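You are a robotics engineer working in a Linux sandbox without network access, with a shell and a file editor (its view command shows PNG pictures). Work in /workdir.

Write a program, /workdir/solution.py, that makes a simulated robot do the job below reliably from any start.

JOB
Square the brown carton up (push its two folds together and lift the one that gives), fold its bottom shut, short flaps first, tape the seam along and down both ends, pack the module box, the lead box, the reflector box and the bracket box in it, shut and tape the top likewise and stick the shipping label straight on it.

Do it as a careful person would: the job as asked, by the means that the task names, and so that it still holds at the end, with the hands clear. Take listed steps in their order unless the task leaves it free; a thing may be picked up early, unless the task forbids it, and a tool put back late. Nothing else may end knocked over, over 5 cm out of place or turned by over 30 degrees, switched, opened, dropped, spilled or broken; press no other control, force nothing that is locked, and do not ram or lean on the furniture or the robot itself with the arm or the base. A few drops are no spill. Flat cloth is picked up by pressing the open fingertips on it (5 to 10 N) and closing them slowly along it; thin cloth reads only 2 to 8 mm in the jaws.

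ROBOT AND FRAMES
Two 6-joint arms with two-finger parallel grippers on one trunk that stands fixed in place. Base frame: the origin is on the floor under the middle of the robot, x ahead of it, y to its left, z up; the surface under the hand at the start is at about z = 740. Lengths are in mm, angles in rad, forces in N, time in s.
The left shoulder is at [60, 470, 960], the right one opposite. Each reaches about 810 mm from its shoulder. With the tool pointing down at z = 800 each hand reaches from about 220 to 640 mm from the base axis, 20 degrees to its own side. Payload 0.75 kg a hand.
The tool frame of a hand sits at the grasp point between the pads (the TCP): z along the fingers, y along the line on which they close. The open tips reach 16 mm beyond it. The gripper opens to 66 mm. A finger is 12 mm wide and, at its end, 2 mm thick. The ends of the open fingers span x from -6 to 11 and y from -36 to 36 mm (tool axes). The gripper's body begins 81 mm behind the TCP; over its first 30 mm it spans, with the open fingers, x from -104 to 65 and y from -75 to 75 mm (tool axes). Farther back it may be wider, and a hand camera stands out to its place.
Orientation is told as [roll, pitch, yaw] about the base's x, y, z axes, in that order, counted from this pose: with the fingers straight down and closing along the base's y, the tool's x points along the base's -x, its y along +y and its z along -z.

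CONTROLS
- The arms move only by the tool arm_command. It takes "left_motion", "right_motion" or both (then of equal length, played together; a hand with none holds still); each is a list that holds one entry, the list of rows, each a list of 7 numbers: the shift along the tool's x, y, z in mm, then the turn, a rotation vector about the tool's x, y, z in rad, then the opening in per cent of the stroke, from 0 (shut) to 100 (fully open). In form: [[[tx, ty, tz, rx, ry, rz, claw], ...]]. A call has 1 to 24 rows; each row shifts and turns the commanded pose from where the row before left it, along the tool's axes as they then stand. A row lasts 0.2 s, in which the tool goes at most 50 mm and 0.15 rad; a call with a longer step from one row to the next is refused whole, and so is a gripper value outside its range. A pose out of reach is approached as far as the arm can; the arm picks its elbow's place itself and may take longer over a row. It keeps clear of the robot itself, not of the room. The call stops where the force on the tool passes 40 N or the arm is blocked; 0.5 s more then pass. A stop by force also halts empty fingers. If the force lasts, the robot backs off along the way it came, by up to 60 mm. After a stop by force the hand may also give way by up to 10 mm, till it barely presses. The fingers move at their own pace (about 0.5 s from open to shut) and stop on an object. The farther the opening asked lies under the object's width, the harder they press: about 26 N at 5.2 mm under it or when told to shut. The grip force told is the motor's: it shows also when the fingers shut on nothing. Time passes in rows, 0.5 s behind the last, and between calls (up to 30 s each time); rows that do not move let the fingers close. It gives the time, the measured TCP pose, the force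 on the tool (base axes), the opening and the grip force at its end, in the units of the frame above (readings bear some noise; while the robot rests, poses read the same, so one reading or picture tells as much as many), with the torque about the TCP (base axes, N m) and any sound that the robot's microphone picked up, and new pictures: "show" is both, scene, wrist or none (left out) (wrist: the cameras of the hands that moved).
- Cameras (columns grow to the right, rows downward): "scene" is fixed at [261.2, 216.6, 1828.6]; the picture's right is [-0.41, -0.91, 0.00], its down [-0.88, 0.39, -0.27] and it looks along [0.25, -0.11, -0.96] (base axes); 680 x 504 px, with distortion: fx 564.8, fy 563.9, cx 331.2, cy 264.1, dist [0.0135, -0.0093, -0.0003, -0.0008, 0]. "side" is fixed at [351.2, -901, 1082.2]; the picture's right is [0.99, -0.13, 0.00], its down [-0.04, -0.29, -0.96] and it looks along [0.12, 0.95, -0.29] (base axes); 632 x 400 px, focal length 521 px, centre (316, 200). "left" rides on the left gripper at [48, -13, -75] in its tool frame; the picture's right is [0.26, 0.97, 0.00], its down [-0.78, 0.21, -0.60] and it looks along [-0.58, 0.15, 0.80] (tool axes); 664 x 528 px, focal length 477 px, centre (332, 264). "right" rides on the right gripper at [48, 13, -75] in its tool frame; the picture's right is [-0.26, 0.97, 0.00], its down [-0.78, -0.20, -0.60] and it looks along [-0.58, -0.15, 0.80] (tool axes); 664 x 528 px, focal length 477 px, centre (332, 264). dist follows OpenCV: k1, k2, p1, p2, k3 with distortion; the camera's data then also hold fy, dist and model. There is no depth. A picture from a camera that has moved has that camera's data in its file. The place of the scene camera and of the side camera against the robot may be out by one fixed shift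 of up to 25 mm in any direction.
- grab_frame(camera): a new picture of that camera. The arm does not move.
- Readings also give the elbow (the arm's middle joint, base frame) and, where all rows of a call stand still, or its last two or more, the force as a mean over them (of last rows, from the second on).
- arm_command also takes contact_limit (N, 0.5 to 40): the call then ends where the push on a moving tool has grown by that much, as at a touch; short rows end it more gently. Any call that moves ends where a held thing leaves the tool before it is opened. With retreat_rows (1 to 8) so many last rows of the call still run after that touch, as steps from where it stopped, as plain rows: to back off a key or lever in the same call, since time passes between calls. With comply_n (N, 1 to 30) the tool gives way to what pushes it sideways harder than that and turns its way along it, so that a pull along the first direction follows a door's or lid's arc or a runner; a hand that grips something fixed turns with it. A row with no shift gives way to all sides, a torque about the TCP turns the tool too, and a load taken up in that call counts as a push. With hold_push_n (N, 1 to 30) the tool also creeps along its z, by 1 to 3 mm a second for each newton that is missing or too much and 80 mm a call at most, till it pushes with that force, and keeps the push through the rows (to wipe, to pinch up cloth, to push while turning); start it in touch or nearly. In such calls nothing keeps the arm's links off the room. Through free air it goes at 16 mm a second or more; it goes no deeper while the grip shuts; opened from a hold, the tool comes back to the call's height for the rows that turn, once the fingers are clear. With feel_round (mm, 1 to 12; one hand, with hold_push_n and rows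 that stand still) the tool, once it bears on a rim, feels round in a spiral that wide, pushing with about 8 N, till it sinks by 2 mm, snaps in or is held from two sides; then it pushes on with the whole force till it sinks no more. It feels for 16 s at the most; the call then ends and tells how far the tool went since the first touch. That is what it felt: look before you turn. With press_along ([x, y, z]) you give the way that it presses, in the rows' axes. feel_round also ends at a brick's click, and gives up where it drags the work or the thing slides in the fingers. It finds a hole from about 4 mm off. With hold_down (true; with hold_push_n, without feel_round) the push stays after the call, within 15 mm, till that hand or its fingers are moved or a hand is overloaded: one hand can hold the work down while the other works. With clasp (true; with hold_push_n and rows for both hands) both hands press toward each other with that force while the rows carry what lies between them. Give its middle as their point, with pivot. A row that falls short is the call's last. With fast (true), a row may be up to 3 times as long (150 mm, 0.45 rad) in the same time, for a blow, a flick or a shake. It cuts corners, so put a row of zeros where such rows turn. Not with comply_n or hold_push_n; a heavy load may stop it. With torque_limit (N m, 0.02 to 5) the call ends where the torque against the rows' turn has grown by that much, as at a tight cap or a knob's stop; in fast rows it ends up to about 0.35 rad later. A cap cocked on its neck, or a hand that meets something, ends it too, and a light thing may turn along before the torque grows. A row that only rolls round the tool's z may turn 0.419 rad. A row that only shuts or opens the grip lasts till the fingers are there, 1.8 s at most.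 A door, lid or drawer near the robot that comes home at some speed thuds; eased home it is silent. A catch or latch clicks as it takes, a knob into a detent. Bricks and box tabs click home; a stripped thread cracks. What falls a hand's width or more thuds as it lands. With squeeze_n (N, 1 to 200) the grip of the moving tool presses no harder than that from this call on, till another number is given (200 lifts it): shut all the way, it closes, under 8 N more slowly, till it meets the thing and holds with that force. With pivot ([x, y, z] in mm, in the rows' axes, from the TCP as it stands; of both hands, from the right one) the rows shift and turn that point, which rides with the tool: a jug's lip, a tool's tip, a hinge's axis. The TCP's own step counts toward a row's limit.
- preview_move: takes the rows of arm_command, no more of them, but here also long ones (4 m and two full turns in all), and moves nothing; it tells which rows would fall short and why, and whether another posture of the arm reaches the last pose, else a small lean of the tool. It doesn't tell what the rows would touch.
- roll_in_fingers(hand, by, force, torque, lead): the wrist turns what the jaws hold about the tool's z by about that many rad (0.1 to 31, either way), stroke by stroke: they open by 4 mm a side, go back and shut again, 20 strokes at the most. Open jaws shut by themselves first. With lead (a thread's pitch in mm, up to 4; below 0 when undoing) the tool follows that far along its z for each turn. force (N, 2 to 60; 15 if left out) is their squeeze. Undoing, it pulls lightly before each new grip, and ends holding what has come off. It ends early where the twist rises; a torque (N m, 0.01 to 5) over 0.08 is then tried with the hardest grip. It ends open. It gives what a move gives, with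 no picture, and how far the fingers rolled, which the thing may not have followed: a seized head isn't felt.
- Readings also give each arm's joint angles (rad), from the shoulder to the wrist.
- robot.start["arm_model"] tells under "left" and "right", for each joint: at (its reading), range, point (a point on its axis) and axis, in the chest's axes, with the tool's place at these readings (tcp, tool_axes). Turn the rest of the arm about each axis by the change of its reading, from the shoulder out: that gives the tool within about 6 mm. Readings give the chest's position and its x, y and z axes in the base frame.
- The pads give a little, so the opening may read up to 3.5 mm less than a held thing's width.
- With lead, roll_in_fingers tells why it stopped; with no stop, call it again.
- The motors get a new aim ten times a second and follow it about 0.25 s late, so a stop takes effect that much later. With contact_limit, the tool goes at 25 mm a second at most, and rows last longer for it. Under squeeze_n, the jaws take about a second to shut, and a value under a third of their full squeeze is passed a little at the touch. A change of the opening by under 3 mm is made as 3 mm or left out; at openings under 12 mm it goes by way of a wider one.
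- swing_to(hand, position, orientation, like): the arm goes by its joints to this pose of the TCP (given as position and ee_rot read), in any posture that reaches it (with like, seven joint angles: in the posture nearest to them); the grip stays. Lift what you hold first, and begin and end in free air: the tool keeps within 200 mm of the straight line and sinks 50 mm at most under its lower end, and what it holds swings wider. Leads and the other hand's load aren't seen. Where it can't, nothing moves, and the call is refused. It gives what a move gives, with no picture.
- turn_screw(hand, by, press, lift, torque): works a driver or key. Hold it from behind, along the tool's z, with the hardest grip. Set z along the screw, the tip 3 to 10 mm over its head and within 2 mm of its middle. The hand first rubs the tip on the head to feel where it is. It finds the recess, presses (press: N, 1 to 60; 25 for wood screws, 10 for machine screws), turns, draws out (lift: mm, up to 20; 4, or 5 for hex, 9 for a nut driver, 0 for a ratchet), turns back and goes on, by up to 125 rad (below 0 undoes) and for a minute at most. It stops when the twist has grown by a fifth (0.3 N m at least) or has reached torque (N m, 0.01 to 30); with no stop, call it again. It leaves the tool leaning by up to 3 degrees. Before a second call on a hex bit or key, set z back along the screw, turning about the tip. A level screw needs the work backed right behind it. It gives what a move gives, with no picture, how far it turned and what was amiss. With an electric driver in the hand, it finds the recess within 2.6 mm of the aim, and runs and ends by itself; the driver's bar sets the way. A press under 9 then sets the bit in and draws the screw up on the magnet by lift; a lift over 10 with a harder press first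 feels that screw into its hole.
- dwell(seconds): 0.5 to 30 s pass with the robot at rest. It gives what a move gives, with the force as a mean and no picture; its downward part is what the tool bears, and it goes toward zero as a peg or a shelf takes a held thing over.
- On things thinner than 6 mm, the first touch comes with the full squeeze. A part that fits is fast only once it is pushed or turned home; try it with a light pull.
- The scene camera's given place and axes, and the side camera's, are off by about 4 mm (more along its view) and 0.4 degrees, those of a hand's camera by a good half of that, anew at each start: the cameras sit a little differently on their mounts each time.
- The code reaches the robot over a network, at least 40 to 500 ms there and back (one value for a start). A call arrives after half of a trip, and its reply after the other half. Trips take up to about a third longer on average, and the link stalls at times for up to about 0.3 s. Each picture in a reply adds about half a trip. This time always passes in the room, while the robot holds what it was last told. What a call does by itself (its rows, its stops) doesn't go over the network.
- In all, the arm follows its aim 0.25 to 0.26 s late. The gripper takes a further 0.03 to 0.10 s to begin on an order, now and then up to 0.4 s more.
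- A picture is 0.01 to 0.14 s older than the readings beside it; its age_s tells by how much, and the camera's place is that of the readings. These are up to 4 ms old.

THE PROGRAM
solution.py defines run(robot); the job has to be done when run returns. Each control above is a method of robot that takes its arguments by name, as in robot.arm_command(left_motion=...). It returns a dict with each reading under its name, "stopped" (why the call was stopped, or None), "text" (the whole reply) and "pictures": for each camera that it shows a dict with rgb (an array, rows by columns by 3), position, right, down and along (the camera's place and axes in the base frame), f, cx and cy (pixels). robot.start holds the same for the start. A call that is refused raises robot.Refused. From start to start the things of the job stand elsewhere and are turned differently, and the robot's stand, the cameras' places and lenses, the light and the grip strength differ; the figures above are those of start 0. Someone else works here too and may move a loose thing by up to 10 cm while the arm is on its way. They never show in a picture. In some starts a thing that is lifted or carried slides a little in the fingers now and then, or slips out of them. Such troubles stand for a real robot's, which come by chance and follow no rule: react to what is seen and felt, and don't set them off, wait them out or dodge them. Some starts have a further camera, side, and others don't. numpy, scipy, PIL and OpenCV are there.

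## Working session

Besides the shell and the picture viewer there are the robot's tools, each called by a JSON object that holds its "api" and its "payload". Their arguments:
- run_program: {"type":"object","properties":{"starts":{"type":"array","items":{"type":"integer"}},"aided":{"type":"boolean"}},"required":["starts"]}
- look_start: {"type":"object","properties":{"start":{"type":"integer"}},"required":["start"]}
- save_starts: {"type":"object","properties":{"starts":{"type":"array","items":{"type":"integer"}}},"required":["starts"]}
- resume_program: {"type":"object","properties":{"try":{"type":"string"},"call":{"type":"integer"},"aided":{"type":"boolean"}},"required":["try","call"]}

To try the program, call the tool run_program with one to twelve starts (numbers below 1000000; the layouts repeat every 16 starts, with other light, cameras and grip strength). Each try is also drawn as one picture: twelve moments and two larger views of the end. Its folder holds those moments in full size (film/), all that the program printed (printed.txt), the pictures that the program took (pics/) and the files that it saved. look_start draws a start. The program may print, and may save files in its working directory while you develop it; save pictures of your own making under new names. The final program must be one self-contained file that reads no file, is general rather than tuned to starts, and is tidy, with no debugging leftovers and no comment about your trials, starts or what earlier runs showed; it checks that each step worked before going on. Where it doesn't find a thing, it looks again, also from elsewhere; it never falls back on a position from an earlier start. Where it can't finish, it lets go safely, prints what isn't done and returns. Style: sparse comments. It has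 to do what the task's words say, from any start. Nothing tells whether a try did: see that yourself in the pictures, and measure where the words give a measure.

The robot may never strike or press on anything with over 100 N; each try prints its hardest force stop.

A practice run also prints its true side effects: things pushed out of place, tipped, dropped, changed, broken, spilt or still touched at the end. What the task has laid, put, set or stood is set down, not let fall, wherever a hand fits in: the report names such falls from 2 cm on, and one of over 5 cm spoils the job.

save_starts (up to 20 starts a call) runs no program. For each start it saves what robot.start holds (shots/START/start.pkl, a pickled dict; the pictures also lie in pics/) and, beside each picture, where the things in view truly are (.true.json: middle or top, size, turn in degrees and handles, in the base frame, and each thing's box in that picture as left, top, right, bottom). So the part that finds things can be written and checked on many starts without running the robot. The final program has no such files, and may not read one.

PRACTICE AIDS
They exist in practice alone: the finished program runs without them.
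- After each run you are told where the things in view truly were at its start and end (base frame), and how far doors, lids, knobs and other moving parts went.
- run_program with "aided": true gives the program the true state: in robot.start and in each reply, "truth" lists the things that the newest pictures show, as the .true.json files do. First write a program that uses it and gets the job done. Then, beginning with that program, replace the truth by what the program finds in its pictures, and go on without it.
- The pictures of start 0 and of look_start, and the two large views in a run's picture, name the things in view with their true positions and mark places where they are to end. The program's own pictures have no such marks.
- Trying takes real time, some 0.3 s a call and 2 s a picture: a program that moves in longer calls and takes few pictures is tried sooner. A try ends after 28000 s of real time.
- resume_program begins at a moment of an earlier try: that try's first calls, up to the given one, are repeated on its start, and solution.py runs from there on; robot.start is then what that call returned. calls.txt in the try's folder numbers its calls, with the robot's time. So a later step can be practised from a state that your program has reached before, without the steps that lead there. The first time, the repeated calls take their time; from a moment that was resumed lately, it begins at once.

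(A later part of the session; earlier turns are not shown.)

View /workdir/runs/110_start54/film.png

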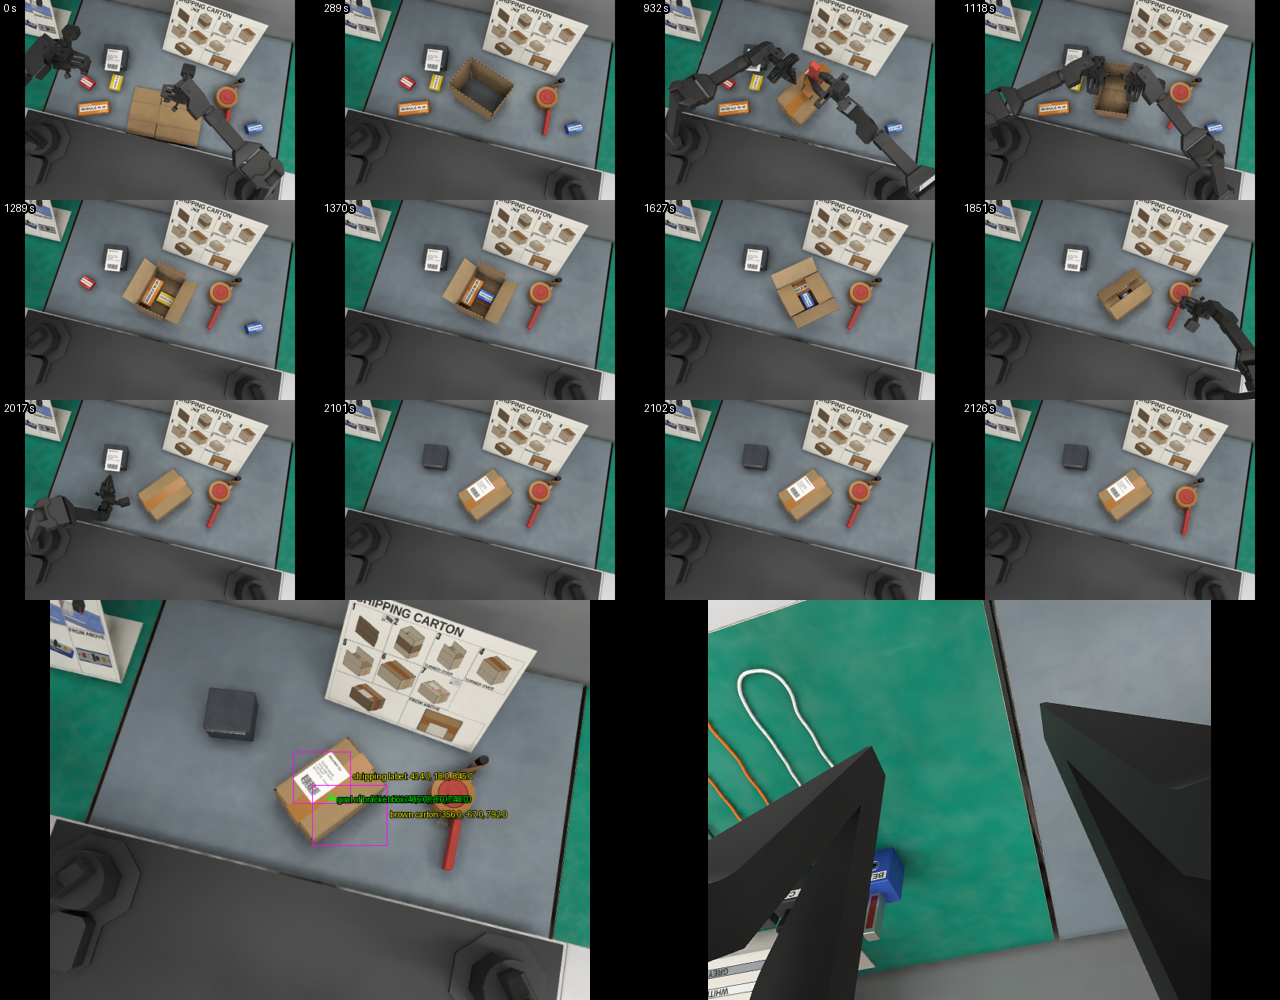

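```bash
cd /workdir; cat src/e_things.py src/e_zhandle.py
```

```text
# ---------------------------------------------------------------- the things of the job

BOXES = {"module box": (150, 58, 36), "lead box": (80, 55, 30),
         "reflector box": (70, 52, 22), "bracket box": (76, 44, 32)}
# hue from, hue to, least saturation
TINTS = {"module box": (17, 37, 0.52), "lead box": (41, 66, 0.42), "reflector box": (-18, 14, 0.4),
         "bracket box": (210, 242, 0.42), "tape gun": (-18, 14, 0.42)}
# the white panel that parts a box's colour
PRINT_WIDTH = 30
WEIGHTS = {"module box": 1.5, "lead box": 0.6, "reflector box": 0.3, "bracket box": 0.6, "tape gun": 3.5, "label": 0.0}
ROLLER, ROLL, HANDLE = vec(142, -50, 0), vec(37, 9.5, 0), vec(-88.5, -18, 0)
GUN_LEVEL, LABEL_LEVEL = 29.0, 75.0
LABEL = (114, 76, 0.4)
BOARD, BOARD_LEAN = (427, 305), rad(30)
CARD_THICK = 3.4
# heights of the long flaps' hinges, standing on the open top flaps and on the shut bottom
BOTTOM_UP, UPRIGHT = FLAP + HEIGHT, HEIGHT + CARD_THICK / 2


def gun_solids(T):
    return [Solid(T @ pose(ROLL), (106, 106, 58), 53), Solid(T @ pose(HANDLE), (130, 22, 34)),
            Solid(T @ pose(ROLLER), (24, 24, 54), 12), Solid(T @ pose((108, -22, 0), rot_z(-0.6)), (85, 44, 54))]


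def gun_red(T):
    return [Solid(T @ pose(ROLL + 24.5 * EZ), (72, 72, 2), 36), Solid(T @ pose(HANDLE), (129, 22, 34), 3)]


def board_plate(T, thick=4.0):
    return [Solid(T @ pose(R=rot_y(BOARD_LEAN)) @ pose((thick / 2, 0, BOARD[1] / 2)), (thick, *BOARD))]


class Carton:
    """Where the carton is and how it is folded. Its frame has x along the seam and z toward the open end.

    Sides 0 to 3 face +y, -x, -y and +x. Angles are in degrees.
    """

    def __init__(self, place, level=BOTTOM_UP, angle=90.0, lying=False, short=0.0, long=0.0):
        self.place, self.level, self.angle, self.lying = place, level, angle, lying
        self.short, self.long = short, long

    def but(self, **changes):
        return Carton(**{**vars(self), **changes})

    def facing_away(self):
        """The same carton with its x pointing away from the robot."""
        return self.but(place=self.place @ pose(R=rot_z(np.pi * (self.place[0, 0] < 0))))

    def frame(self):
        """A lying carton's place is the middle of the wall beneath, with x toward its top flaps."""
        if not self.lying:
            return self.place
        a = rad(self.angle)
        return self.place @ pose((RIM_X, -WIDTH / 2 * np.cos(a), WIDTH / 2 * np.sin(a) + CARD_THICK),
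                                 np.column_stack([-EY, EZ, -EX]))

    def top(self):
        """A frame in the middle of the shut flaps' upper face."""
        return self.place @ pose((0, 0, self.level + CARD_THICK / 2))

    def corner(self, k):
        a = rad(self.angle)
        ahead = LENGTH / 2 * (1 - 2 * (k % 2)) + WIDTH / 2 * np.cos(a)
        return vec(ahead, WIDTH / 2 * np.sin(a), 0) * (1 - 2 * (k % 4 // 2))

    def wall(self, k):
        """A frame at the foot of a side, in the middle of the card, with x inward."""
        a, b = self.corner(k), self.corner(k + 1)
        along = unit(a - b)
        inward = np.cross(along, EZ)
        return self.frame() @ pose((a + b - CARD_THICK * inward) / 2, np.column_stack([inward, along, EZ]))

    def flap(self, k, fold):
        """A frame in a flap's hinge, with z along the flap and x out of its inner face."""
        return self.wall(k) @ pose((0, 0, self.level - 4 * (k % 2)), rot_y(rad(fold)))

    def panels(self, thick=CARD_THICK, sides=range(4)):
        """Walls and flaps, thickened outward."""
        found, out = [], (CARD_THICK - thick) / 2
        for k in sides:
            span, fold = (WIDTH, self.short) if k % 2 else (LENGTH, self.long)
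            overlap = 2 * CARD_THICK * np.sin(rad(self.angle))
            found += [Solid(self.wall(k) @ pose((out, 0, self.level / 2)), (thick, span + overlap, self.level)),
                      Solid(self.flap(k, fold) @ pose((out, 0, FLAP / 2)), (thick, span - 6, FLAP))]
        return found

    def seen(self):
        floor = [Solid(self.place @ pose((0, 0, 4)), (LENGTH, WIDTH, 8))] * int(self.level == UPRIGHT)
        return self.panels() + floor

    def bulk(self):
        T = self.place
        corners = apply(inv(T), np.vstack([panel.corners() for panel in self.panels()]))
        low, high = corners.min(0), corners.max(0)
        return Solid(T @ pose((low + high) / 2), high - low)


def flat_values(T):
    return vec(T[0, 3], T[1, 3], heading(T))


class Job:
    """What is known of the table, and the looking that keeps it up to date."""

    def __init__(self, rig):
        self.rig = rig
        self.rng = np.random.default_rng(1)
        self.carton = self.board = self.edge = self.span = self.feeder = self.label = None
        self.places, self.sizes = {}, {name: vec(*size) for name, size in {**BOXES, "label": LABEL}.items()}
        self.loose = ["tape gun", "label", *BOXES]
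        self.packed = {}
        self.held = {}
        self.way_back = {}
        self.doubted = {}
        self.gun_home = None

    def body(self, name, T):
        return gun_solids(T) if name == "tape gun" else [Solid(T, self.sizes[name])]

    def things(self, *skip):
        feeder = [Solid(self.feeder @ pose((36, 0, -LABEL_LEVEL / 2)), (112, 124, LABEL_LEVEL))] if self.feeder is not None else []
        return feeder + [solid for name, T in self.places.items() if name not in skip for solid in self.body(name, T)]

    def solids(self, *skip):
        """All that stands on the table but the carton."""
        return self.things(*skip) + board_plate(self.board, 120.0)

    def in_hands(self, skip=None):
        return [solid for arm, (name, hold) in self.held.items() if arm is not skip
                for solid in self.body(name, arm.place() @ inv(hold))]

    def take_up(self, arm, name, hold):
        """Notes that a hand holds a thing; hold is the tool's pose in the thing's frame."""
        self.held[arm] = name, hold
        self.places.pop(name, None)
        arm.carried = surface(self.body(name, inv(hold)))
        arm.load = [(-WEIGHTS[name] * EZ, apply(inv(hold), (15 * (name == "tape gun"), 0, 0)))]

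    def let_go(self, arm):
        self.held.pop(arm, None)
        arm.carried, arm.load = np.zeros((0, 3)), []

    def check_grip(self, arm):
        name, hold = self.held[arm]
        if arm.width < 12:
            self.let_go(arm)
            raise Failed(f"the {name} has slipped out of the fingers")

    def put_back(self, arm):
        """Sets what a hand holds down where it came from."""
        name, hold = self.held[arm]
        places, opening = self.way_back[arm]
        way = [T @ hold for T in places[1:]]
        self.go(arm, posture_for(arm, way[::-1], arm.aim, -(name == "tape gun"))[1])
        self.rig.play({arm: way[::-1]})
        self.let_go(arm)
        self.rig.grip(arm, opening)
        self.places[name] = places[0]
        self.rig.move(arm, way[0] @ pose((0, 0, -60)), step=12)

    def go(self, arm, posture, opening=None):
        """Takes an arm through free air to a posture."""
        if opening is not None and abs(arm.claw * STROKE / 100 - opening) > 1:
            self.rig.grip(arm, opening)
        carton = self.carton.panels() if self.carton.long < -20 else [self.carton.bulk()]
        # The gun's weight would twist it in fingers that point up or down.
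        level = arm in self.held and self.held[arm][0] == "tape gun"
        travel(self.rig, arm, posture, self.solids() + self.in_hands(arm) + carton, level)

    def park(self, *arms):
        for arm in arms or self.rig.arms:
            if arm not in self.held and np.abs(arm.aim - parked(arm)).max() > 0.05:
                self.go(arm, parked(arm))

    def peek(self, arm, target, directions, distance=260.0):
        """A hand camera's picture of the target; directions list (azimuth, tilt) as for lean, best first."""
        options = []
        for k, (azimuth, tilt) in enumerate(directions):
            for spin in (180, 0, 90, 270):
                T = aim_camera(arm, target - distance * lean(azimuth, tilt), target, rad(azimuth + spin + 1))
                options.append((k / 4, [T], None))
        solids = self.solids() + self.in_hands() + [self.carton.bulk(), TOP] + arm_solids(self.rig.other(arm))
        self.go(arm, choose(arm, options, OPEN_HAND, solids, 40)[1], STROKE)
        self.rig.wait(0.5)
        return self.rig.look(arm)

    def overlook(self, arm, target):
        """A picture of the target from above, on the arm's side of it."""
        toward = azimuth_of(target - arm.shoulder)
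        return self.peek(arm, target, [(toward + turn, tilt) for tilt in (30, 45, 15) for turn in (0, 30, -30)], 330)

    def hidden(self, view, solids):
        arms = [solid for arm in self.rig.arms if arm is not view.arm for solid in arm_solids(arm)]
        return grown(view.shade(arms + [PLATE]), 4) | grown(view.shade(solids), 2) | view.fingers()

    def on_table(self, point):
        return self.edge - 20 < point[0] < self.edge + 560 and abs(point[1]) < 720

    def patches(self, view, name):
        """Where a picture has this thing's colour, the middles of those patches, and where it could be hidden."""
        alike = [] if name == "label" else self.things(name, "label") + self.in_hands()
        hidden = self.hidden(view, alike + [self.carton.bulk()])
        gap = PRINT_WIDTH * view.focal[0] / (view.T[2, 3] - TABLE - 30) * (name in BOXES)
        return *blobs((view.pale() if name == "label" else view.tinted(*TINTS[name])) & ~hidden, 120, gap), hidden

    def sight(self, view, name, in_sight=0.6):
        """Looks for a thing in a picture, first where it was. Tells whether it is found."""
        mask, middles, hidden = self.patches(view, name)
        if name in BOXES:
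            a, b, c = BOXES[name]
            forms = [(size, size[2] / 2) for size in (self.sizes[name], *map(np.array, ((a, b, c), (a, c, b), (b, c, a))))]
        else:
            forms = [(LABEL, LABEL_LEVEL) if name == "label" else (None, GUN_LEVEL)]

        def guesses(size, level):
            points = [view.on_plane(middle, TABLE + (2 * level - 4 if size is None else level)) for middle in middles]
            yaws = rad(np.arange(-180, 180, 15) if size is None else np.arange(-90, 90, 30))
            return [vec(*(p - rot_z(yaw) @ ROLL * (size is None))[:2], yaw)
                    for p in points if self.on_table(p) for yaw in yaws]

        trials = [(*forms[0], [flat_values(self.places[name])], in_sight)] if name in self.places else []
        best, found = 0.82, None
        for size, level, starts, least in trials + [(*form, guesses(*form), 0.8) for form in forms[name in BOXES:]]:
            def shape(x):
                T = planar(*x, TABLE + level)
                return gun_red(T) if size is None else [Solid(T, size)]

            fit, share, x = best_fit(view, mask, hidden, shape, starts, (30, 30, 0.5), 3)
            fit -= 0.04 * (name in BOXES and size[2] > BOXES[name][2])
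            if fit > best and share > least:
                best, found = fit + 0.01, (size, planar(*x, TABLE + level))
            if found and (best > 0.9 or name not in BOXES):
                break
        if found:
            self.note(view, name, *found)
        return bool(found)

    def note(self, view, name, size, place):
        before, self.places[name] = self.places.get(name), place
        if name == "tape gun":
            moved_by_others = before is not None and apart(before, place)[0] > 50
            if self.gun_home is None or moved_by_others:
                self.gun_home = place
        elif name in BOXES:
            self.sizes[name] = size
        else:
            self.places[name] = self.feeder = toward_feeder(view, place)

    def sight_carton(self, view, expected, free=(), wide=True):
        """Fits each of these cartons to a picture, with some of its angles free. Gives the best, or None."""
        mask = cv2.GaussianBlur(view.warmth(), (0, 0), 0.7) > 0.052
        if self.label is not None:
            mask |= blobs(view.pale() & ~view.shade(board_plate(self.board)), 300)[0]
        hidden = self.hidden(view, self.things("label") + self.in_hands() + board_plate(self.board))
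        spread = (30, 30, 0.3, *[15] * len(free))
        shifts = [np.r_[dx, dy, rad(turn), [0] * len(free)] for dx in range(-120, 121, 40)
                  for dy in range(-120, 121, 40) for turn in (-40, -20, 0, 20, 40)]
        best = (0.88, None)
        for steps in ([0], shifts)[:1 + wide]:
            for carton in expected:
                def moved(x):
                    return carton.but(place=planar(*x[:3]), **dict(zip(free, x[3:])))

                first = np.r_[flat_values(carton.place), [getattr(carton, name) for name in free]]
                fit, share, x = best_fit(view, mask, hidden, lambda v: moved(v).seen(),
                                         [first + step for step in steps], spread, 4)
                if fit > best[0] and share > (0.3 if wide else 0.12):
                    best = (fit, moved(x))
            if best[0] > 0.93:
                break
        return best[1]

    def sight_fixtures(self, view):
        """Finds the table's edges and the instruction board."""
        xs, ys = np.arange(120, 700, 2.0), np.arange(-800, 800, 4.0)
        top = view.flatten(pose((0, 0, TABLE)), xs, ys, np.float32(view.tinted(185, 240, 0.09)))
        self.edge = xs[np.argmax(np.convolve(top[:, np.abs(ys) < 450].mean(1) > 0.25, np.ones(10))[9:] > 9.5)]
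        self.span = ys[top[xs > self.edge].mean(0) > 0.2][[0, -1]]
        guesses = [vec(self.edge + dx, y, 0) for dx in (440, 490, 540) for y in range(-200, 201, 80)]
        fit, _, x = best_fit(view, blobs(view.pale(), 6000)[0], self.hidden(view, []),
                             lambda v: board_plate(planar(*v)), guesses, (40, 60, 0.2))
        check(fit > 0.75, "the instruction board is not in sight")
        self.board = planar(*x)

    def doubt(self, name, place):
        """Calls for another look at a thing, unless that has found it at this very place before."""
        before, self.doubted[name] = self.doubted.get(name), place
        check(before is not None and apart(before, place)[0] < 8, f"the {name} was moved")

    def glance(self):
        """Makes sure, from where the arms are, that nothing has been moved meanwhile."""
        view = self.rig.look()
        for name, T in [(name, self.places[name]) for name in self.loose if name in self.places]:
            mask, _, hidden = self.patches(view, name)
            fit, share = agreement(view, gun_red(T) if name == "tape gun" else self.body(name, T), mask, hidden)
            if fit < 0.7 and self.sight(view, name, 0.85):
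                check(apart(T, self.places[name])[0] < 25, f"the {name} was moved")
            elif fit < 0.3 and share > 0.6:
                self.doubt(name, T)
        seen = self.sight_carton(view, [self.carton], wide=False)
        if seen is None:
            seen = self.sight_carton(view, [self.carton])
        if seen is not None and apart(seen.place, self.carton.place)[0] > 25:
            self.doubt("carton", self.carton.place)

    def find(self, name, view):
        """Finds a thing in the scene picture or, failing that, with the hands' cameras."""
        if self.sight(view, name):
            return
        spots = [vec(self.edge + dx, y, TABLE) for y in (300, -300, 500, -500, 100, -100) for dx in (120, 300)]
        for spot in ([self.places[name][:3, 3]] if name in self.places else []) + spots:
            arm = self.rig.left if spot[1] > 0 else self.rig.right
            try:
                found = arm not in self.held and self.sight(self.overlook(arm, spot), name)
            except Failed:
                continue
            self.park(arm)
            if found:
                return
        raise Failed(f"the {name} is nowhere in sight")

    def survey(self, *expected, free=(), wanted=()):
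        """Stands back and looks at the whole table. The carton has to be one of those expected."""
        self.park()
        view, expected = self.rig.look(), expected or [self.carton]
        for _ in range(2):
            for name in self.loose:
                self.sight(view, name)
            seen = self.sight_carton(view, expected, free)
            if seen is None or apart(seen.place, self.carton.place)[0] < 25:
                break
            self.carton = seen
        for arm in self.rig.arms:
            if seen is None and arm not in self.held:
                seen = self.sight_carton(self.overlook(arm, self.carton.bulk().T[:3, 3]), expected, free)
                self.park(arm)
        check(seen, "the carton is not as it should be")
        self.carton = seen
        for name in wanted:
            self.find(name, view)


def toward_feeder(view, T):
    """The label's frame, turned so that its x points to the dark feeder under it."""
    ends = [view.flatten(T, side * np.arange(63.0, 78, 3), np.arange(-40.0, 41, 8)).mean() for side in (1, -1)]
    return T if ends[0] <= ends[1] else T @ pose(R=rot_z(np.pi))


def take_stock(job):
    job.sight_fixtures(job.rig.look())
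    job.survey(wanted=job.loose)


# ---------------------------------------------------------------- handling loose things

GUN_HOLD = pose((-39, -18, -3), stance(0, 0, 180))
GUN_OPENING = 46.0
GUN_POINTS = surface(gun_solids(pose()))


def holds_for(size):
    """Tool poses in a box's frame, with the fingers on two sides near its top, and their costs."""
    found = []
    for turn in (0, 90, 180, 270):
        if size[1 - turn // 90 % 2] < STROKE - 5:
            for pitch in (0, 15, -15, 30, -30, 42, -42):
                R = rot_z(rad(turn)) @ rot_y(rad(pitch)) @ DOWN
                found.append((abs(pitch) / 50, tip_at((0, 0, size[2] / 2 - min(15 + abs(pitch) / 10, size[2] - 7)), R)))
    return found


def width_in(size, hold):
    return np.abs(hold[:3, 1]) @ size


def reaching(T):
    return [T @ pose((0, 0, -70)), T, shifted(T, 50 * EZ)]


def grasps_for(job, name, solids):
    """The ways in which a hand can take a box, with their costs."""
    found = []
    for arm in job.rig.arms:
        for cost, hold in holds_for(job.sizes[name]):
            try:
                cost, _, posture = rate(arm, [(cost, reaching(job.places[name] @ hold), None)], OPEN_HAND, solids + [TOP], 10)
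                found.append((cost, (arm, hold, posture)))
            except Failed:
                continue
    return found


def way_down(T):
    return [T, T] + line(T, shifted(T, 50 * EZ), 8), STROKE


def take_box(job, name, arm, hold, posture):
    rig, before = job.rig, job.places[name]
    job.go(arm, posture, STROKE)
    rig.settle(arm)
    if not job.sight(rig.look(arm), name, 0.35):
        job.doubt(name, before)
    check(apart(before, job.places[name])[0] < 15, f"the {name} was moved")
    grasp = min((job.places[name] @ pose(R=rot_z(yaw)) @ hold for yaw in (0, np.pi)), key=lambda T: apart(T, arm.goal())[1])
    rig.move(arm, grasp @ pose((0, 0, -28)), step=12)
    rig.settle(arm, within=1.0)
    rig.move(arm, grasp, step=5)
    check(arm.miss() @ grasp[:3, 2] > -8, f"a finger has come down on the {name}")
    if abs(rig.grip(arm, 0) - width_in(job.sizes[name], hold) + 1) > 4:
        rig.grip(arm, STROKE)
        raise Failed(f"the fingers have not met the {name}")
    job.take_up(arm, name, hold)
    job.way_back[arm] = way_down(grasp @ inv(hold))
    rig.move(arm, shifted(grasp, 50 * EZ), step=8)
    job.check_grip(arm)


def pinch_gun(job, grasp, posture):
    rig, arm = job.rig, job.rig.right
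    job.go(arm, posture, GUN_OPENING)
    job.glance()
    rig.move(arm, grasp @ pose((0, 0, -35)), step=15)
    rig.settle(arm)
    rig.move(arm, grasp, step=7)
    if not 17 < rig.grip(arm, 0) < 28:
        rig.grip(arm, GUN_OPENING)
        rig.move(arm, reaching(grasp)[0])
        raise Failed("the fingers have not met the gun's handle")


def plan_slide(job, carton, target):
    """The right hand's way to slide the gun over the table to this place."""
    here, solids = job.places["tape gun"], job.solids("tape gun") + [carton.bulk()]
    check(room(line(here, target, 15), GUN_POINTS, solids) > min(8.0, room([here], GUN_POINTS, solids) - 2), "the gun's way is barred")
    ways = [reaching(here @ hold)[:2] + reaching(target @ hold)[1::-1] for hold in (GUN_HOLD, GUN_HOLD @ pose(R=rot_z(np.pi)))]
    return rate(job.rig.right, [(0, way, way) for way in ways], np.vstack([BODY, finger_points(GUN_OPENING)]), solids, 10)


def slide_gun(job, target):
    rig, arm = job.rig, job.rig.right
    _, way, posture = plan_slide(job, job.carton, target)
    pinch_gun(job, way[1], posture)
    job.places["tape gun"] = target
    rig.move(arm, way[2], step=6, turn=0.04)
    rig.grip(arm, GUN_OPENING)
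    rig.move(arm, way[3], step=12)


def plan_aside(job, name, focus):
    """A place for a loose thing away from the focus, and the work that takes it there."""
    here, points = job.places[name], surface(job.body(name, pose()))
    solids = job.solids(name) + [job.carton.bulk()]
    if name == "tape gun":
        def plan(T):
            return plan_slide(job, job.carton, T)[0], (T, lambda: slide_gun(job, T))

        places = [job.gun_home] + [planar(x, y, 0, here[2, 3]) for x in (470, 500, 440) for y in range(-270, -481, -30)]
    else:
        arm, hold, posture = cheapest(lambda grasp: (0, grasp), grasps_for(job, name, solids))

        def carry(T):
            take_box(job, name, arm, hold, posture)
            job.way_back[arm] = way_down(T)
            job.put_back(arm)

        def plan(T):
            return rate(arm, [(0, reaching(T @ hold), None)], OPEN_HAND, solids + [TOP])[0], (T, lambda: carry(T))

        places = [planar(x, arm.side * y, heading(here) + rad(turn), here[2, 3]) for x in np.arange(max(300, job.edge + 40), 540, 30)
                  for y in range(280, 601, 40) for turn in (0, 45, -45, 90)]
    candidates = []
    for T in places:
        x, y, _ = apply(T, points).T
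        spare = room([T], points, solids)
        if spare > 20 and x.min() > job.edge - 30 * (name == "tape gun") + 15 and job.span[0] + 20 < y.min() and y.max() < job.span[1] - 20:
            candidates.append((3 * max(0.0, 1 - room([T], points, focus) / 280) + 3 * max(0.0, 1 - spare / 70) ** 2
                               + abs(T[0, 3] - 430) / 250 + apart(here, T)[1] / 4, T))
    return cheapest(plan, candidates)


def with_room(job, plan, easy=np.inf, about=None):
    """Gives plan(job), whose first item is its cost. Where that fails or is not easy, things near the carton,
    or near the thing that it is about, are first put aside."""
    def trial(names):
        places, works = dict(job.places), []
        try:
            for name in names:
                job.places[name], work = plan_aside(job, name, [middle])
                works.append(work)
            found = plan(job)
            return max(found[0] - easy, 0.0), (found, names, works)
        finally:
            job.places = places

    middle = job.body(about, job.places[about])[0] if about else job.carton.bulk()
    near = sorted((name for name in job.loose if name in job.places and name not in ("label", about)),
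                  key=lambda name: distances(job.body(name, job.places[name]), middle.points(40)).min())
    near.sort(key=lambda name: name == "tape gun")
    found, names, works = cheapest(trial, [(0.7 * n, names) for n in range(4) for names in combinations(near, n)])
    for name, work in zip(names, works):
        work()
    if names:
        job.survey(wanted=names)
    return plan(job) if names else found
```

```bash
cd /workdir; cat src/g_flaps.py src/i_pack.py
```

```text
# ---------------------------------------------------------------- flaps, and turning the carton

SHORT, LONG = (1, 3), (0, 2)
OVERBENT = {SHORT: 138.0, LONG: 91.0}
HAND_BUT_TIPS = np.vstack([BODY, finger_points(0, 25)])


def sides_for(rig, carton, pair):
    """Gives each arm the one of two opposite sides that lies toward it."""
    return dict(zip(rig.arms, sorted(pair, key=lambda k: -carton.wall(k)[1, 3])))


def choose_pair(job, options, points, solids, enough=20.0):
    """Chooses for both arms from options(arm), so that the hands also keep clear of each other."""
    for first in (job.rig.right, job.rig.left):
        second = job.rig.other(first)
        try:
            (poses, tag), posture = choose(first, [(c, P, (P, tag)) for c, P, tag in options(first)], points, solids, enough)
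            moving = [hand_solids(T, 0) for T in poses]
            return {first: (tag, posture), second: choose(second, options(second), points, solids, enough, moving)}
        except Failed:
            continue
    raise Failed("the two hands find no way to get there together")


def on_flap(carton, k, fold, grasp, out=0.0):
    """Shut fingertips on the outer face of a flap. grasp: the hand's turn from square on, its tilt, its closing line."""
    turn, tilt, across = grasp
    wall, flap = carton.wall(k), carton.flap(k, fold)
    tilt = np.interp(fold, [-60, -10, 90, 140], [84, tilt, tilt, 12 + abs(turn) / 5])
    R = wall[:3, :3] @ tool_axes(lean(turn, tilt), across)
    return touch(apply(flap, (-CARD_THICK / 2, 0, np.interp(fold, [90, 140], [56, 51]))), -flap[:3, 0], R, out)


def fold_reached(carton, k, arm):
    x, _, z = apply(inv(carton.flap(k, 0)) @ arm.place(), TIP)
    return np.degrees(np.arctan2(x, z)) + 4


def plan_flaps(job, carton, pair):
    sides, far = sides_for(job.rig, carton, pair), OVERBENT[pair]
    first = min(carton.long if pair == LONG else carton.short, 0.0) - 4
    beside = carton.but(level=carton.level - 10).panels(20, LONG) * (pair == SHORT)

    def options(arm):
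        found = []
        for turn in (0, 25, -25, 50, -50):
            for tilt in (32, 45):
                for across in (EX, -EX, EY, -EY):
                    grasp = (turn, tilt, across)
                    poses = [on_flap(carton, sides[arm], first, grasp, 25)]
                    poses += [on_flap(carton, sides[arm], fold, grasp) for fold in np.linspace(first, far, 7)]
                    found.append((abs(turn) / 50 + (pair == LONG) * (abs(across[0]) + (45 - tilt) / 40), poses, grasp))
        return found

    return sides, first, choose_pair(job, options, HAND_BUT_TIPS, job.solids() + beside + carton.panels()[::2] + [TOP], 14)


def fold_flaps(job, pair, seconds):
    """Pushes two opposite flaps in at once and holds them there, so that the creases set."""
    rig, carton, far = job.rig, job.carton, OVERBENT[pair]
    sides, first, plans = plan_flaps(job, carton, pair)
    for arm, (_, posture) in plans.items():
        job.go(arm, posture, 0)
    job.glance()

    def push(steps, forces):
        rig.play({arm: [on_flap(carton, k, fold, plans[arm][0], out) for fold, out, _ in steps] for arm, k in sides.items()},
                 loads={arm: [[(-carton.flap(k, fold)[:3, 0] * forces[arm] * share, TIP)] for fold, _, share in steps]
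                        for arm, k in sides.items()})

    forces = dict.fromkeys(rig.arms, 6.0 if pair == LONG else 4.0)
    push([(first, out, 0) for out in (18, 12, 6, 2)], forces)
    for begin, end in zip((first, 36, 70), (36, 70, far)):
        push([(fold, 0, np.interp(fold, [first + 4, first + 30], [0, 1])) for fold in np.linspace(begin, end, 3 + int((end - begin) / 5))], forces)
        more = dict(forces)
        for _ in range(5):
            behind = [arm for arm, k in sides.items() if fold_reached(carton, k, arm) < end - (4 if end == far else 12)]
            if not behind:
                break
            more.update({arm: more[arm] + 3 for arm in behind})
            push([(end, 0, 1)] * 2, more)
    reached = min(fold_reached(carton, k, arm) for arm, k in sides.items())
    rig.wait(seconds)
    rest = 88.0 if pair == SHORT else 52.0
    push([(fold, 0, 0) for fold in np.arange(far - 3, rest - 30, -6)] + [(rest - 30, 15, 0), (rest - 30, 35, 0)], forces)
    check(reached > far - 14, "the flaps do not go down")
    job.carton = carton.but(angle=90.0, **{"short" if pair == SHORT else "long": rest})


def fold_short_flaps(job):
    if job.carton.level == BOTTOM_UP:
        make_square(job)
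    else:
        job.survey()
        arrange(job, lambda carton: plan_flaps(job, carton, SHORT) and 0, (-55, -70, -42, 70, -90))
    fold_flaps(job, SHORT, 180)


def fold_long_flaps(job):
    job.survey(wanted=["tape gun"])
    arrange(job, lambda carton: taping_cost(job, carton), (-28, -36, -20, -44))
    fold_flaps(job, LONG, 120)


def spread_flaps(job):
    """Bends the long top flaps outward, to let a hand in."""
    rig = job.rig
    job.survey(free=("long",))
    carton = job.carton
    sides = sides_for(rig, carton, LONG)

    def hand(arm, fold, out, up, grasp):
        flap = carton.flap(sides[arm], fold)
        R = carton.wall(sides[arm])[:3, :3] @ tool_axes(lean(*grasp), -EY)
        return shifted(touch(apply(flap, (CARD_THICK / 2, 0, 60)), flap[:3, 0], R, out), up * EZ)

    first = min(carton.long, 0.0)
    steps = [(first, 17, up) for up in (50, 36, 24, 12, 0)] + [(first, out, 0) for out in (13, 9)]
    steps += [(fold, np.interp(fold, [-30, 0], [0, 7]), 0) for fold in np.linspace(first - 4, -96, 22)]
    steps += [(-96, 0, 0)] * 40 + [(fold, 3, 0) for fold in range(-90, -41, 8)] + [(-40, 8, up) for up in (10, 30, 50)]
    plans = choose_pair(job, lambda arm: [(abs(turn) / 60 + tilt / 30, [hand(arm, *step, (turn, tilt)) for step in steps[:30:4]], (turn, tilt))
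                                          for turn in (0, 50, -50) for tilt in (10, 16, 22)], SHUT_HAND, job.solids(), 12)
    for arm, (_, posture) in plans.items():
        job.go(arm, posture, 0)
    job.glance()
    job.carton = carton.but(long=-50.0)
    rig.play({arm: [hand(arm, *step, plans[arm][0]) for step in steps] for arm in rig.arms},
             loads={arm: [[(carton.flap(k, fold)[:3, 0] * np.interp(n, [7, 11, 68, 69], [0, 5, 5, 0]), TIP)]
                          for n, (fold, _, _) in enumerate(steps)] for arm, k in sides.items()})
    job.survey(free=("long",))
    check(job.carton.long < -38, "the top flaps do not stay spread")


def sweep_room(job, cartons):
    """The least room that the walls of these cartons have."""
    rims = [apply(carton.place, np.linspace(carton.corner(k), carton.corner(k + 1), 12) + z * EZ)
            for carton in cartons for k in range(4) for z in (10, 70)]
    return room([pose()], np.vstack(rims), job.solids()) - CARD_THICK


def plan_swivel(job, target):
    """Both hands' postures and ways to take the carton between the fingertips and turn and shift it.
    Spread flaps are pinched instead of the walls beneath them."""
    carton, here = job.carton, job.carton.place
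    turn = wrap(heading(target) - heading(here), np.pi)
    turn += np.pi * (turn < -rad(75))
    steps = [(0, out) for out in (35, 27, 19, 12, 7, 3, 0, -2, -4, -5, -5, -5)]
    steps += [(t, -5) for t in np.linspace(0, 1, 6 + int(abs(turn) * 9 + apart(here, target)[0] / 12))]
    steps += [(1, out) for out in (-5, -5, -5, 0, 5, 15, 25, 35)]
    keys = steps[:1] + [(t, 0) for t in np.linspace(0, 1, 5)] + steps[-1:]
    placed = {t: carton.but(place=planar(*blend(here, target, t)[:2, 3], heading(here) + t * turn)) for t, _ in keys + steps}
    check(sweep_room(job, [placed[t] for t, _ in steps[11:-7]]) > 0, "there is no room to turn the carton")

    def plan(pair):
        pinched = pair == LONG and carton.long < -20
        frames = {arm: {t: placed[t].flap(k, carton.long) if pinched else placed[t].wall(k) for t in placed}
                  for arm, k in sides_for(job.rig, placed[0.5], pair).items()}

        def hand(arm, t, out, first, last, tilt, roll):
            F, swerve = frames[arm][t], first + t * (last - first)
            if pinched:
                return F @ tip_at((0, 0, FLAP - 17 + out), rot_x(rad(swerve)) @ stance(90, 0, roll))
            return touch(apply(F, (-CARD_THICK / 2, 0, carton.level - 30)), -F[:3, 0], F[:3, :3] @ stance(swerve, tilt, roll), out)

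        grasps = [(a, b, tilt, roll) for a in (-40, -20, 0, 20, 40) for b in (-40, -20, 0, 20, 40)
                  for tilt in (58, 42)[:2 - pinched] for roll in (0, 180)]
        plans = choose_pair(job, lambda arm: [((abs(g[0]) + abs(g[1]) + abs(58 - g[2])) / 90, [hand(arm, *key, *g) for key in keys], g)
                                              for g in grasps], OPEN_HAND if pinched else SHUT_HAND, job.solids() + [TOP])
        openings = [34 * pinched * (not 8 <= k < len(steps) - 8) for k in range(1, len(steps))]
        return 0, (openings, {arm: (posture, [hand(arm, *step, *grasp) for step in steps[1:]])
                              for arm, (grasp, posture) in plans.items()})

    return cheapest(plan, [(abs(placed[0.5].wall(pair[0])[0, 0]), pair) for pair in (LONG, SHORT)])


def swivel(job, target):
    openings, plans = plan_swivel(job, target)
    for arm, (posture, _) in plans.items():
        job.go(arm, posture, openings[0])
    job.glance()
    job.carton = job.carton.but(place=target)
    job.rig.play({arm: way for arm, (_, way) in plans.items()}, dict.fromkeys(plans, openings))


def arrange(job, cost_of, azimuths, best_y=-10):
    """Turns and shifts the carton till cost_of finds the next step easy enough. The best azimuth comes first."""
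    def plan(place):
        cost = cost_of(job.carton.but(place=place))
        plan_swivel(job, place)
        return cost, (cost, place)

    def search(job):
        candidates = []
        for k, azimuth in enumerate(azimuths):
            for x in np.arange(max(345, job.edge + 85), 441, 18):
                for y in range(-130, 111, 24):
                    place = planar(x, y, rad(azimuth))
                    spare = sweep_room(job, [job.carton.but(place=place)])
                    if spare > 8:
                        candidates.append((0.35 * k + abs(x - 395) / 50 + abs(y - best_y) / 90 + max(0.0, 1 - spare / 50) ** 2, place))
        return cheapest(plan, candidates, 120)

    for limit in (1.5, 2.5, 4):
        try:
            if job.carton.place[0, 3] > job.edge + 62 and cost_of(job.carton) < limit:
                return
        except Failed:
            pass
        swivel(job, with_room(job, search)[1])
        job.survey()
    cost_of(job.carton)


def plan_flip(job, carton):
    """Both hands' ways to clasp the carton by its long walls, lift it, turn it end over end and set it down."""
    place = carton.facing_away().place
    rising = [(z, 0, np.interp(z, [RIM_X, 215], [20, 0])) for z in np.linspace(RIM_X, 215, 12)]
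    heights = [*np.linspace(215, 70, 16), *np.arange(66, UPRIGHT - HEIGHT / 2 - 2, -4)]
    sinking = [(z, np.pi, np.interp(z, [100, 200], [-36, 0])) for z in heights]
    steps = ([(*rising[0], out) for out in (30, 22, 14, 8, 3, 0, -2, -4)]
             + [(*step, -4) for step in rising + [(215, a, 0) for a in np.linspace(0, np.pi, 32)] + sinking]
             + [(*sinking[-1], out) for out in (-4, 0, 6, 16, 30)])
    check(place[0, 3] < job.board[0, 3] - 140, "the carton stands too near the board")

    def hand(arm, sense, roll, z, turn, tilt, out):
        R = stance(-90 * arm.side, 90 - tilt, roll)
        return place @ pose(z * EZ, rot_y(sense * turn)) @ touch(arm.side * (WIDTH / 2 + CARD_THICK) * EY, arm.side * EY, R, out)

    def plan(sense):
        rated = {arm: rate(arm, [(0, [hand(arm, sense, roll, *step) for step in steps[::5] + steps[-1:]], roll) for roll in (0, 180)],
                           OPEN_HAND, job.solids() + [TOP]) for arm in job.rig.arms}
        cost = sum(cost for cost, _, _ in rated.values()) / 3
        return cost, (cost, {arm: (posture, [hand(arm, sense, roll, *step) for step in steps],
                                   [[(place[:3, 1] * arm.side * 6 * (out < -3), TIP)] for *_, out in steps])
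                             for arm, (_, roll, posture) in rated.items()})

    return cheapest(plan, [(0, 1), (0, -1)])


def turn_over(job):
    """Either way up the carton has the same outline; the tape tells which side is on top."""
    job.survey()
    if seam_taped(job) > 0.5:
        arrange(job, lambda carton: plan_flip(job, carton)[0], (-10, 5, -22), 35)
        _, plans = plan_flip(job, job.carton)
        for arm, (posture, _, _) in plans.items():
            job.go(arm, posture, 56)
        job.glance()
        job.rig.play({arm: plan[1] for arm, plan in plans.items()}, loads={arm: plan[2] for arm, plan in plans.items()})
        job.survey()
        check(seam_taped(job) < 0.5, "the carton is not turned over")
    job.carton = Carton(job.carton.place, UPRIGHT)


# ---------------------------------------------------------------- packing

FLOOR = 2 * CARD_THICK + 0.6
INSIDE = (WIDTH - CARD_THICK) / 2
PACKING_AZIMUTHS = (-15, -35, 5)


def packed_solids(job, carton):
    return [Solid(carton.place @ T, job.sizes[name]) for name, T in job.packed.items()]


def slots_for(job, name):
    """Places in the carton's frame. The module box lies along one wall and the others are stacked across
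    beside it, in the middle, where the short flaps do not sweep."""
    size = job.sizes[name]
    if name == "module box":
        return [pose((0, 0, FLOOR + size[2] / 2), rot_z(yaw)) for yaw in (0, np.pi)]
    side = -np.sign(job.packed["module box"][1, 3])
    below = FLOOR + sum(job.sizes[other][2] for other in job.packed if other != "module box")
    y = INSIDE - size[0] / 2 + 2.5 if below == FLOOR else 30
    return [pose((0, side * y, below + size[2] / 2), rot_z(yaw)) for yaw in (np.pi / 2, -np.pi / 2)]


def plan_put(job, carton, arm, name, hold):
    """The way down into the carton. Beside the module box, a box slides down the wall."""
    size, options = job.sizes[name], []
    for slot in slots_for(job, name):
        y, z = slot[1:3, 3]
        over = max(12, FLOOR + 48 + size[2] / 2 - z)
        for gap in (0, 6, 12):
            way = [(0, -y / 2, 125 + size[2] / 2 - z), (0, -y / 4, over + 15), (0, -y / 4, over), (0, 0, over), (0, 0, gap)]
            poses = [carton.place @ shifted(slot, d) @ hold for d in way]
            options.append((gap / 10, poses, (poses, slot)))
    points = np.vstack([BODY, finger_points(min(STROKE, width_in(size, hold) + 7))])
    return rate(arm, options, points, carton.panels() + packed_solids(job, carton) + job.solids(name), 8)


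def plan_shove(job, carton, arm):
    """The fingertips' way to push the module box against the wall on this arm's side."""
    side, size = arm.side * np.sign(carton.place[1, 1]), job.sizes["module box"]
    first, last = job.packed["module box"][1, 3] - side * size[1] / 2, side * (INSIDE - size[1] + 1)
    options, z = [], FLOOR + size[2] - 12
    for begin in (-14, -20, -26, -32):
        for end in (0, 8, -8):
            for roll in (0, 180):
                start = first - side * (11 - begin / 4)
                spots = [(start, 135, begin), (start, z, begin), (last, z, end), (last - 10 * side, z, end), (start, 135, begin)]
                poses = [carton.place @ touch(vec(0, y, up), -side * EY, stance(90 * side, tilt, roll)) for y, up, tilt in spots]
                options.append((abs(end) / 30 - (begin + 14) / 40, poses, (poses, side)))
    return rate(arm, options, SHUT_HAND, carton.panels() + job.solids(), 8)


def shove_module(job):
    rig = job.rig
    job.survey(free=("long",), wanted=["lead box"])
    arm = rig.left if job.places["lead box"][1, 3] > 0 else rig.right
    arrange(job, lambda carton: plan_shove(job, carton, arm)[0] / 2, PACKING_AZIMUTHS, 35 * arm.side)
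    _, (poses, side), posture = plan_shove(job, job.carton, arm)
    job.go(arm, posture, 0)
    job.glance()
    rig.move(arm, poses[1], step=12)
    rig.move(arm, *poses[2:4], step=4)
    rig.move(arm, poses[4], step=12)
    job.packed["module box"][1, 3] = side * (INSIDE - job.sizes["module box"][1] / 2)


def plan_pick(job, carton, name, grasps):
    def plan(grasp):
        arm, hold, _ = grasp
        check(room(reaching(job.places[name] @ hold), OPEN_HAND, carton.panels()) > 12, f"the carton is in the way of the {name}")
        cost = plan_put(job, carton, arm, name, hold)[0]
        return cost, (cost, grasp)

    return cheapest(plan, grasps)


def plan_draw(job, carton, arm, name):
    """The fingertips' way to hook over the far edge of a box and draw it closer."""
    box, size, solids = job.places[name], job.sizes[name], job.solids(name) + [carton.bulk()]
    toward, options = azimuth_of(box[:3, 3] - arm.shoulder), []
    for axis, half in ((sign * box[:3, k], size[k] / 2) for k in (0, 1) for sign in (1, -1)):
        off = wrap(azimuth_of(axis) - toward, 360)
        barred = room([shifted(box, -d * axis) for d in (25, 50, 80)], Solid(pose(), size).points(), solids) < 3
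        for tilt, turn, aside, roll in product((42, 32, 52), (0, 12, -12, 25, -25, 45, -45), (0, 14), (0, 180)):
            if max(abs(off), abs(off - turn)) < 70:
                spot = box[:3, 3] + size[2] / 2 * EZ + axis * (half + 7 + 9 * np.tan(rad(tilt))) + np.copysign(aside, off) * np.cross(EZ, axis)
                poses = [tip_at(spot + d, stance(toward + turn, tilt, roll))
                         for d in (30 * EZ, -10 * EZ, -10 * EZ - 90 * axis, 40 * EZ - 85 * axis)]
                options.append((abs(off) / 60 + tilt / 60 + abs(turn) / 90 + aside / 50 + 3 * barred, poses, poses))
    return rate(arm, options, SHUT_HAND, solids + [TOP], 12)


def draw_near(job, name):
    arm = job.rig.left if job.places[name][1, 3] > 0 else job.rig.right
    arrange(job, lambda carton: plan_draw(job, carton, arm, name)[0] / 2, PACKING_AZIMUTHS, -70 * arm.side)
    _, poses, posture = plan_draw(job, job.carton, arm, name)
    job.go(arm, posture, 0)
    job.glance()
    job.rig.move(arm, *poses[1:], step=6)
    job.survey(free=("long",), wanted=[name])


def easiest(grasps, name):
    check(grasps, f"no hand can take the {name}")
    return min(cost for cost, _ in grasps), grasps


def fetch(job, name):
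    """Takes a box that lies where the carton has to stand and sets it down at the side."""
    arrange(job, lambda carton: easiest(grasps_for(job, name, job.solids(name) + [carton.bulk()]), name)[0] / 2,
            PACKING_AZIMUTHS, -np.copysign(70, job.places[name][1, 3]))
    plan_aside(job, name, [job.carton.bulk()])[1]()
    job.survey(free=("long",), wanted=[name])


def pick(job, name):
    def plan(job):
        return easiest(grasps_for(job, name, job.solids(name)), name)

    def prepare():
        _, grasps = with_room(job, plan, 1.5, name)
        arrange(job, lambda carton: plan_pick(job, carton, name, grasps)[0] / 2, PACKING_AZIMUTHS, 35 * grasps[0][1][0].side)

    for _ in range(3):
        if not grasps_for(job, name, board_plate(job.board, 120.0)):
            draw_near(job, name)
    try:
        prepare()
    except Failed:
        fetch(job, name)
        prepare()
    _, grasp = plan_pick(job, job.carton, name, plan(job)[1])
    take_box(job, name, *grasp)
    return grasp[0]


def seen_inside(job, name):
    """Whether the box shows in the carton's mouth, to the scene camera or else to a hand's."""
    def shows(view):
        mouth = view.shade([Solid(job.carton.top(), (LENGTH - 10, WIDTH - 10, 1))])
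        top = view.shade([Solid(job.carton.place @ job.packed[name] @ pose(job.sizes[name] * EZ / 2), job.sizes[name] * (1, 1, 0))])
        return (view.tinted(*TINTS[name]) & mouth & grown(top, int(np.sqrt(top.sum())))).sum() > 0.15 * top.sum()

    job.park()
    return shows(job.rig.look()) or shows(job.peek(job.rig.left, job.carton.top()[:3, 3], [(-45, 0), (-45, 12)], 230))


def put_in(job, name):
    rig = job.rig
    holding = [arm for arm, (held, _) in job.held.items() if held == name]
    job.survey(free=("long",), wanted=[name] * (not holding))
    arm = holding[0] if holding else pick(job, name)
    job.go(arm, plan_put(job, job.carton, arm, name, job.held[arm][1])[2])
    job.check_grip(arm)
    job.glance()
    hold = job.held[arm][1]
    _, (poses, slot), _ = plan_put(job, job.carton, arm, name, hold)
    rig.move(arm, poses[0], step=14)
    rig.settle(arm)
    rig.move(arm, poses[1], step=12)
    rig.move(arm, *poses[2:], step=5)
    check(arm.miss()[2] < 12, f"the {name} does not go down into the carton")
    job.let_go(arm)
    rig.grip(arm, width_in(job.sizes[name], hold) + 7)
    job.packed[name] = slot
    rig.move(arm, shifted(poses[-1], 22 * EZ), step=5)
    rig.move(arm, poses[0], step=14)


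def pack(job, name):
    if name not in job.packed:
        put_in(job, name)
    if not seen_inside(job, name):
        del job.packed[name]
        raise Failed(f"the {name} is not to be seen in the carton")
    job.loose.remove(name)
```

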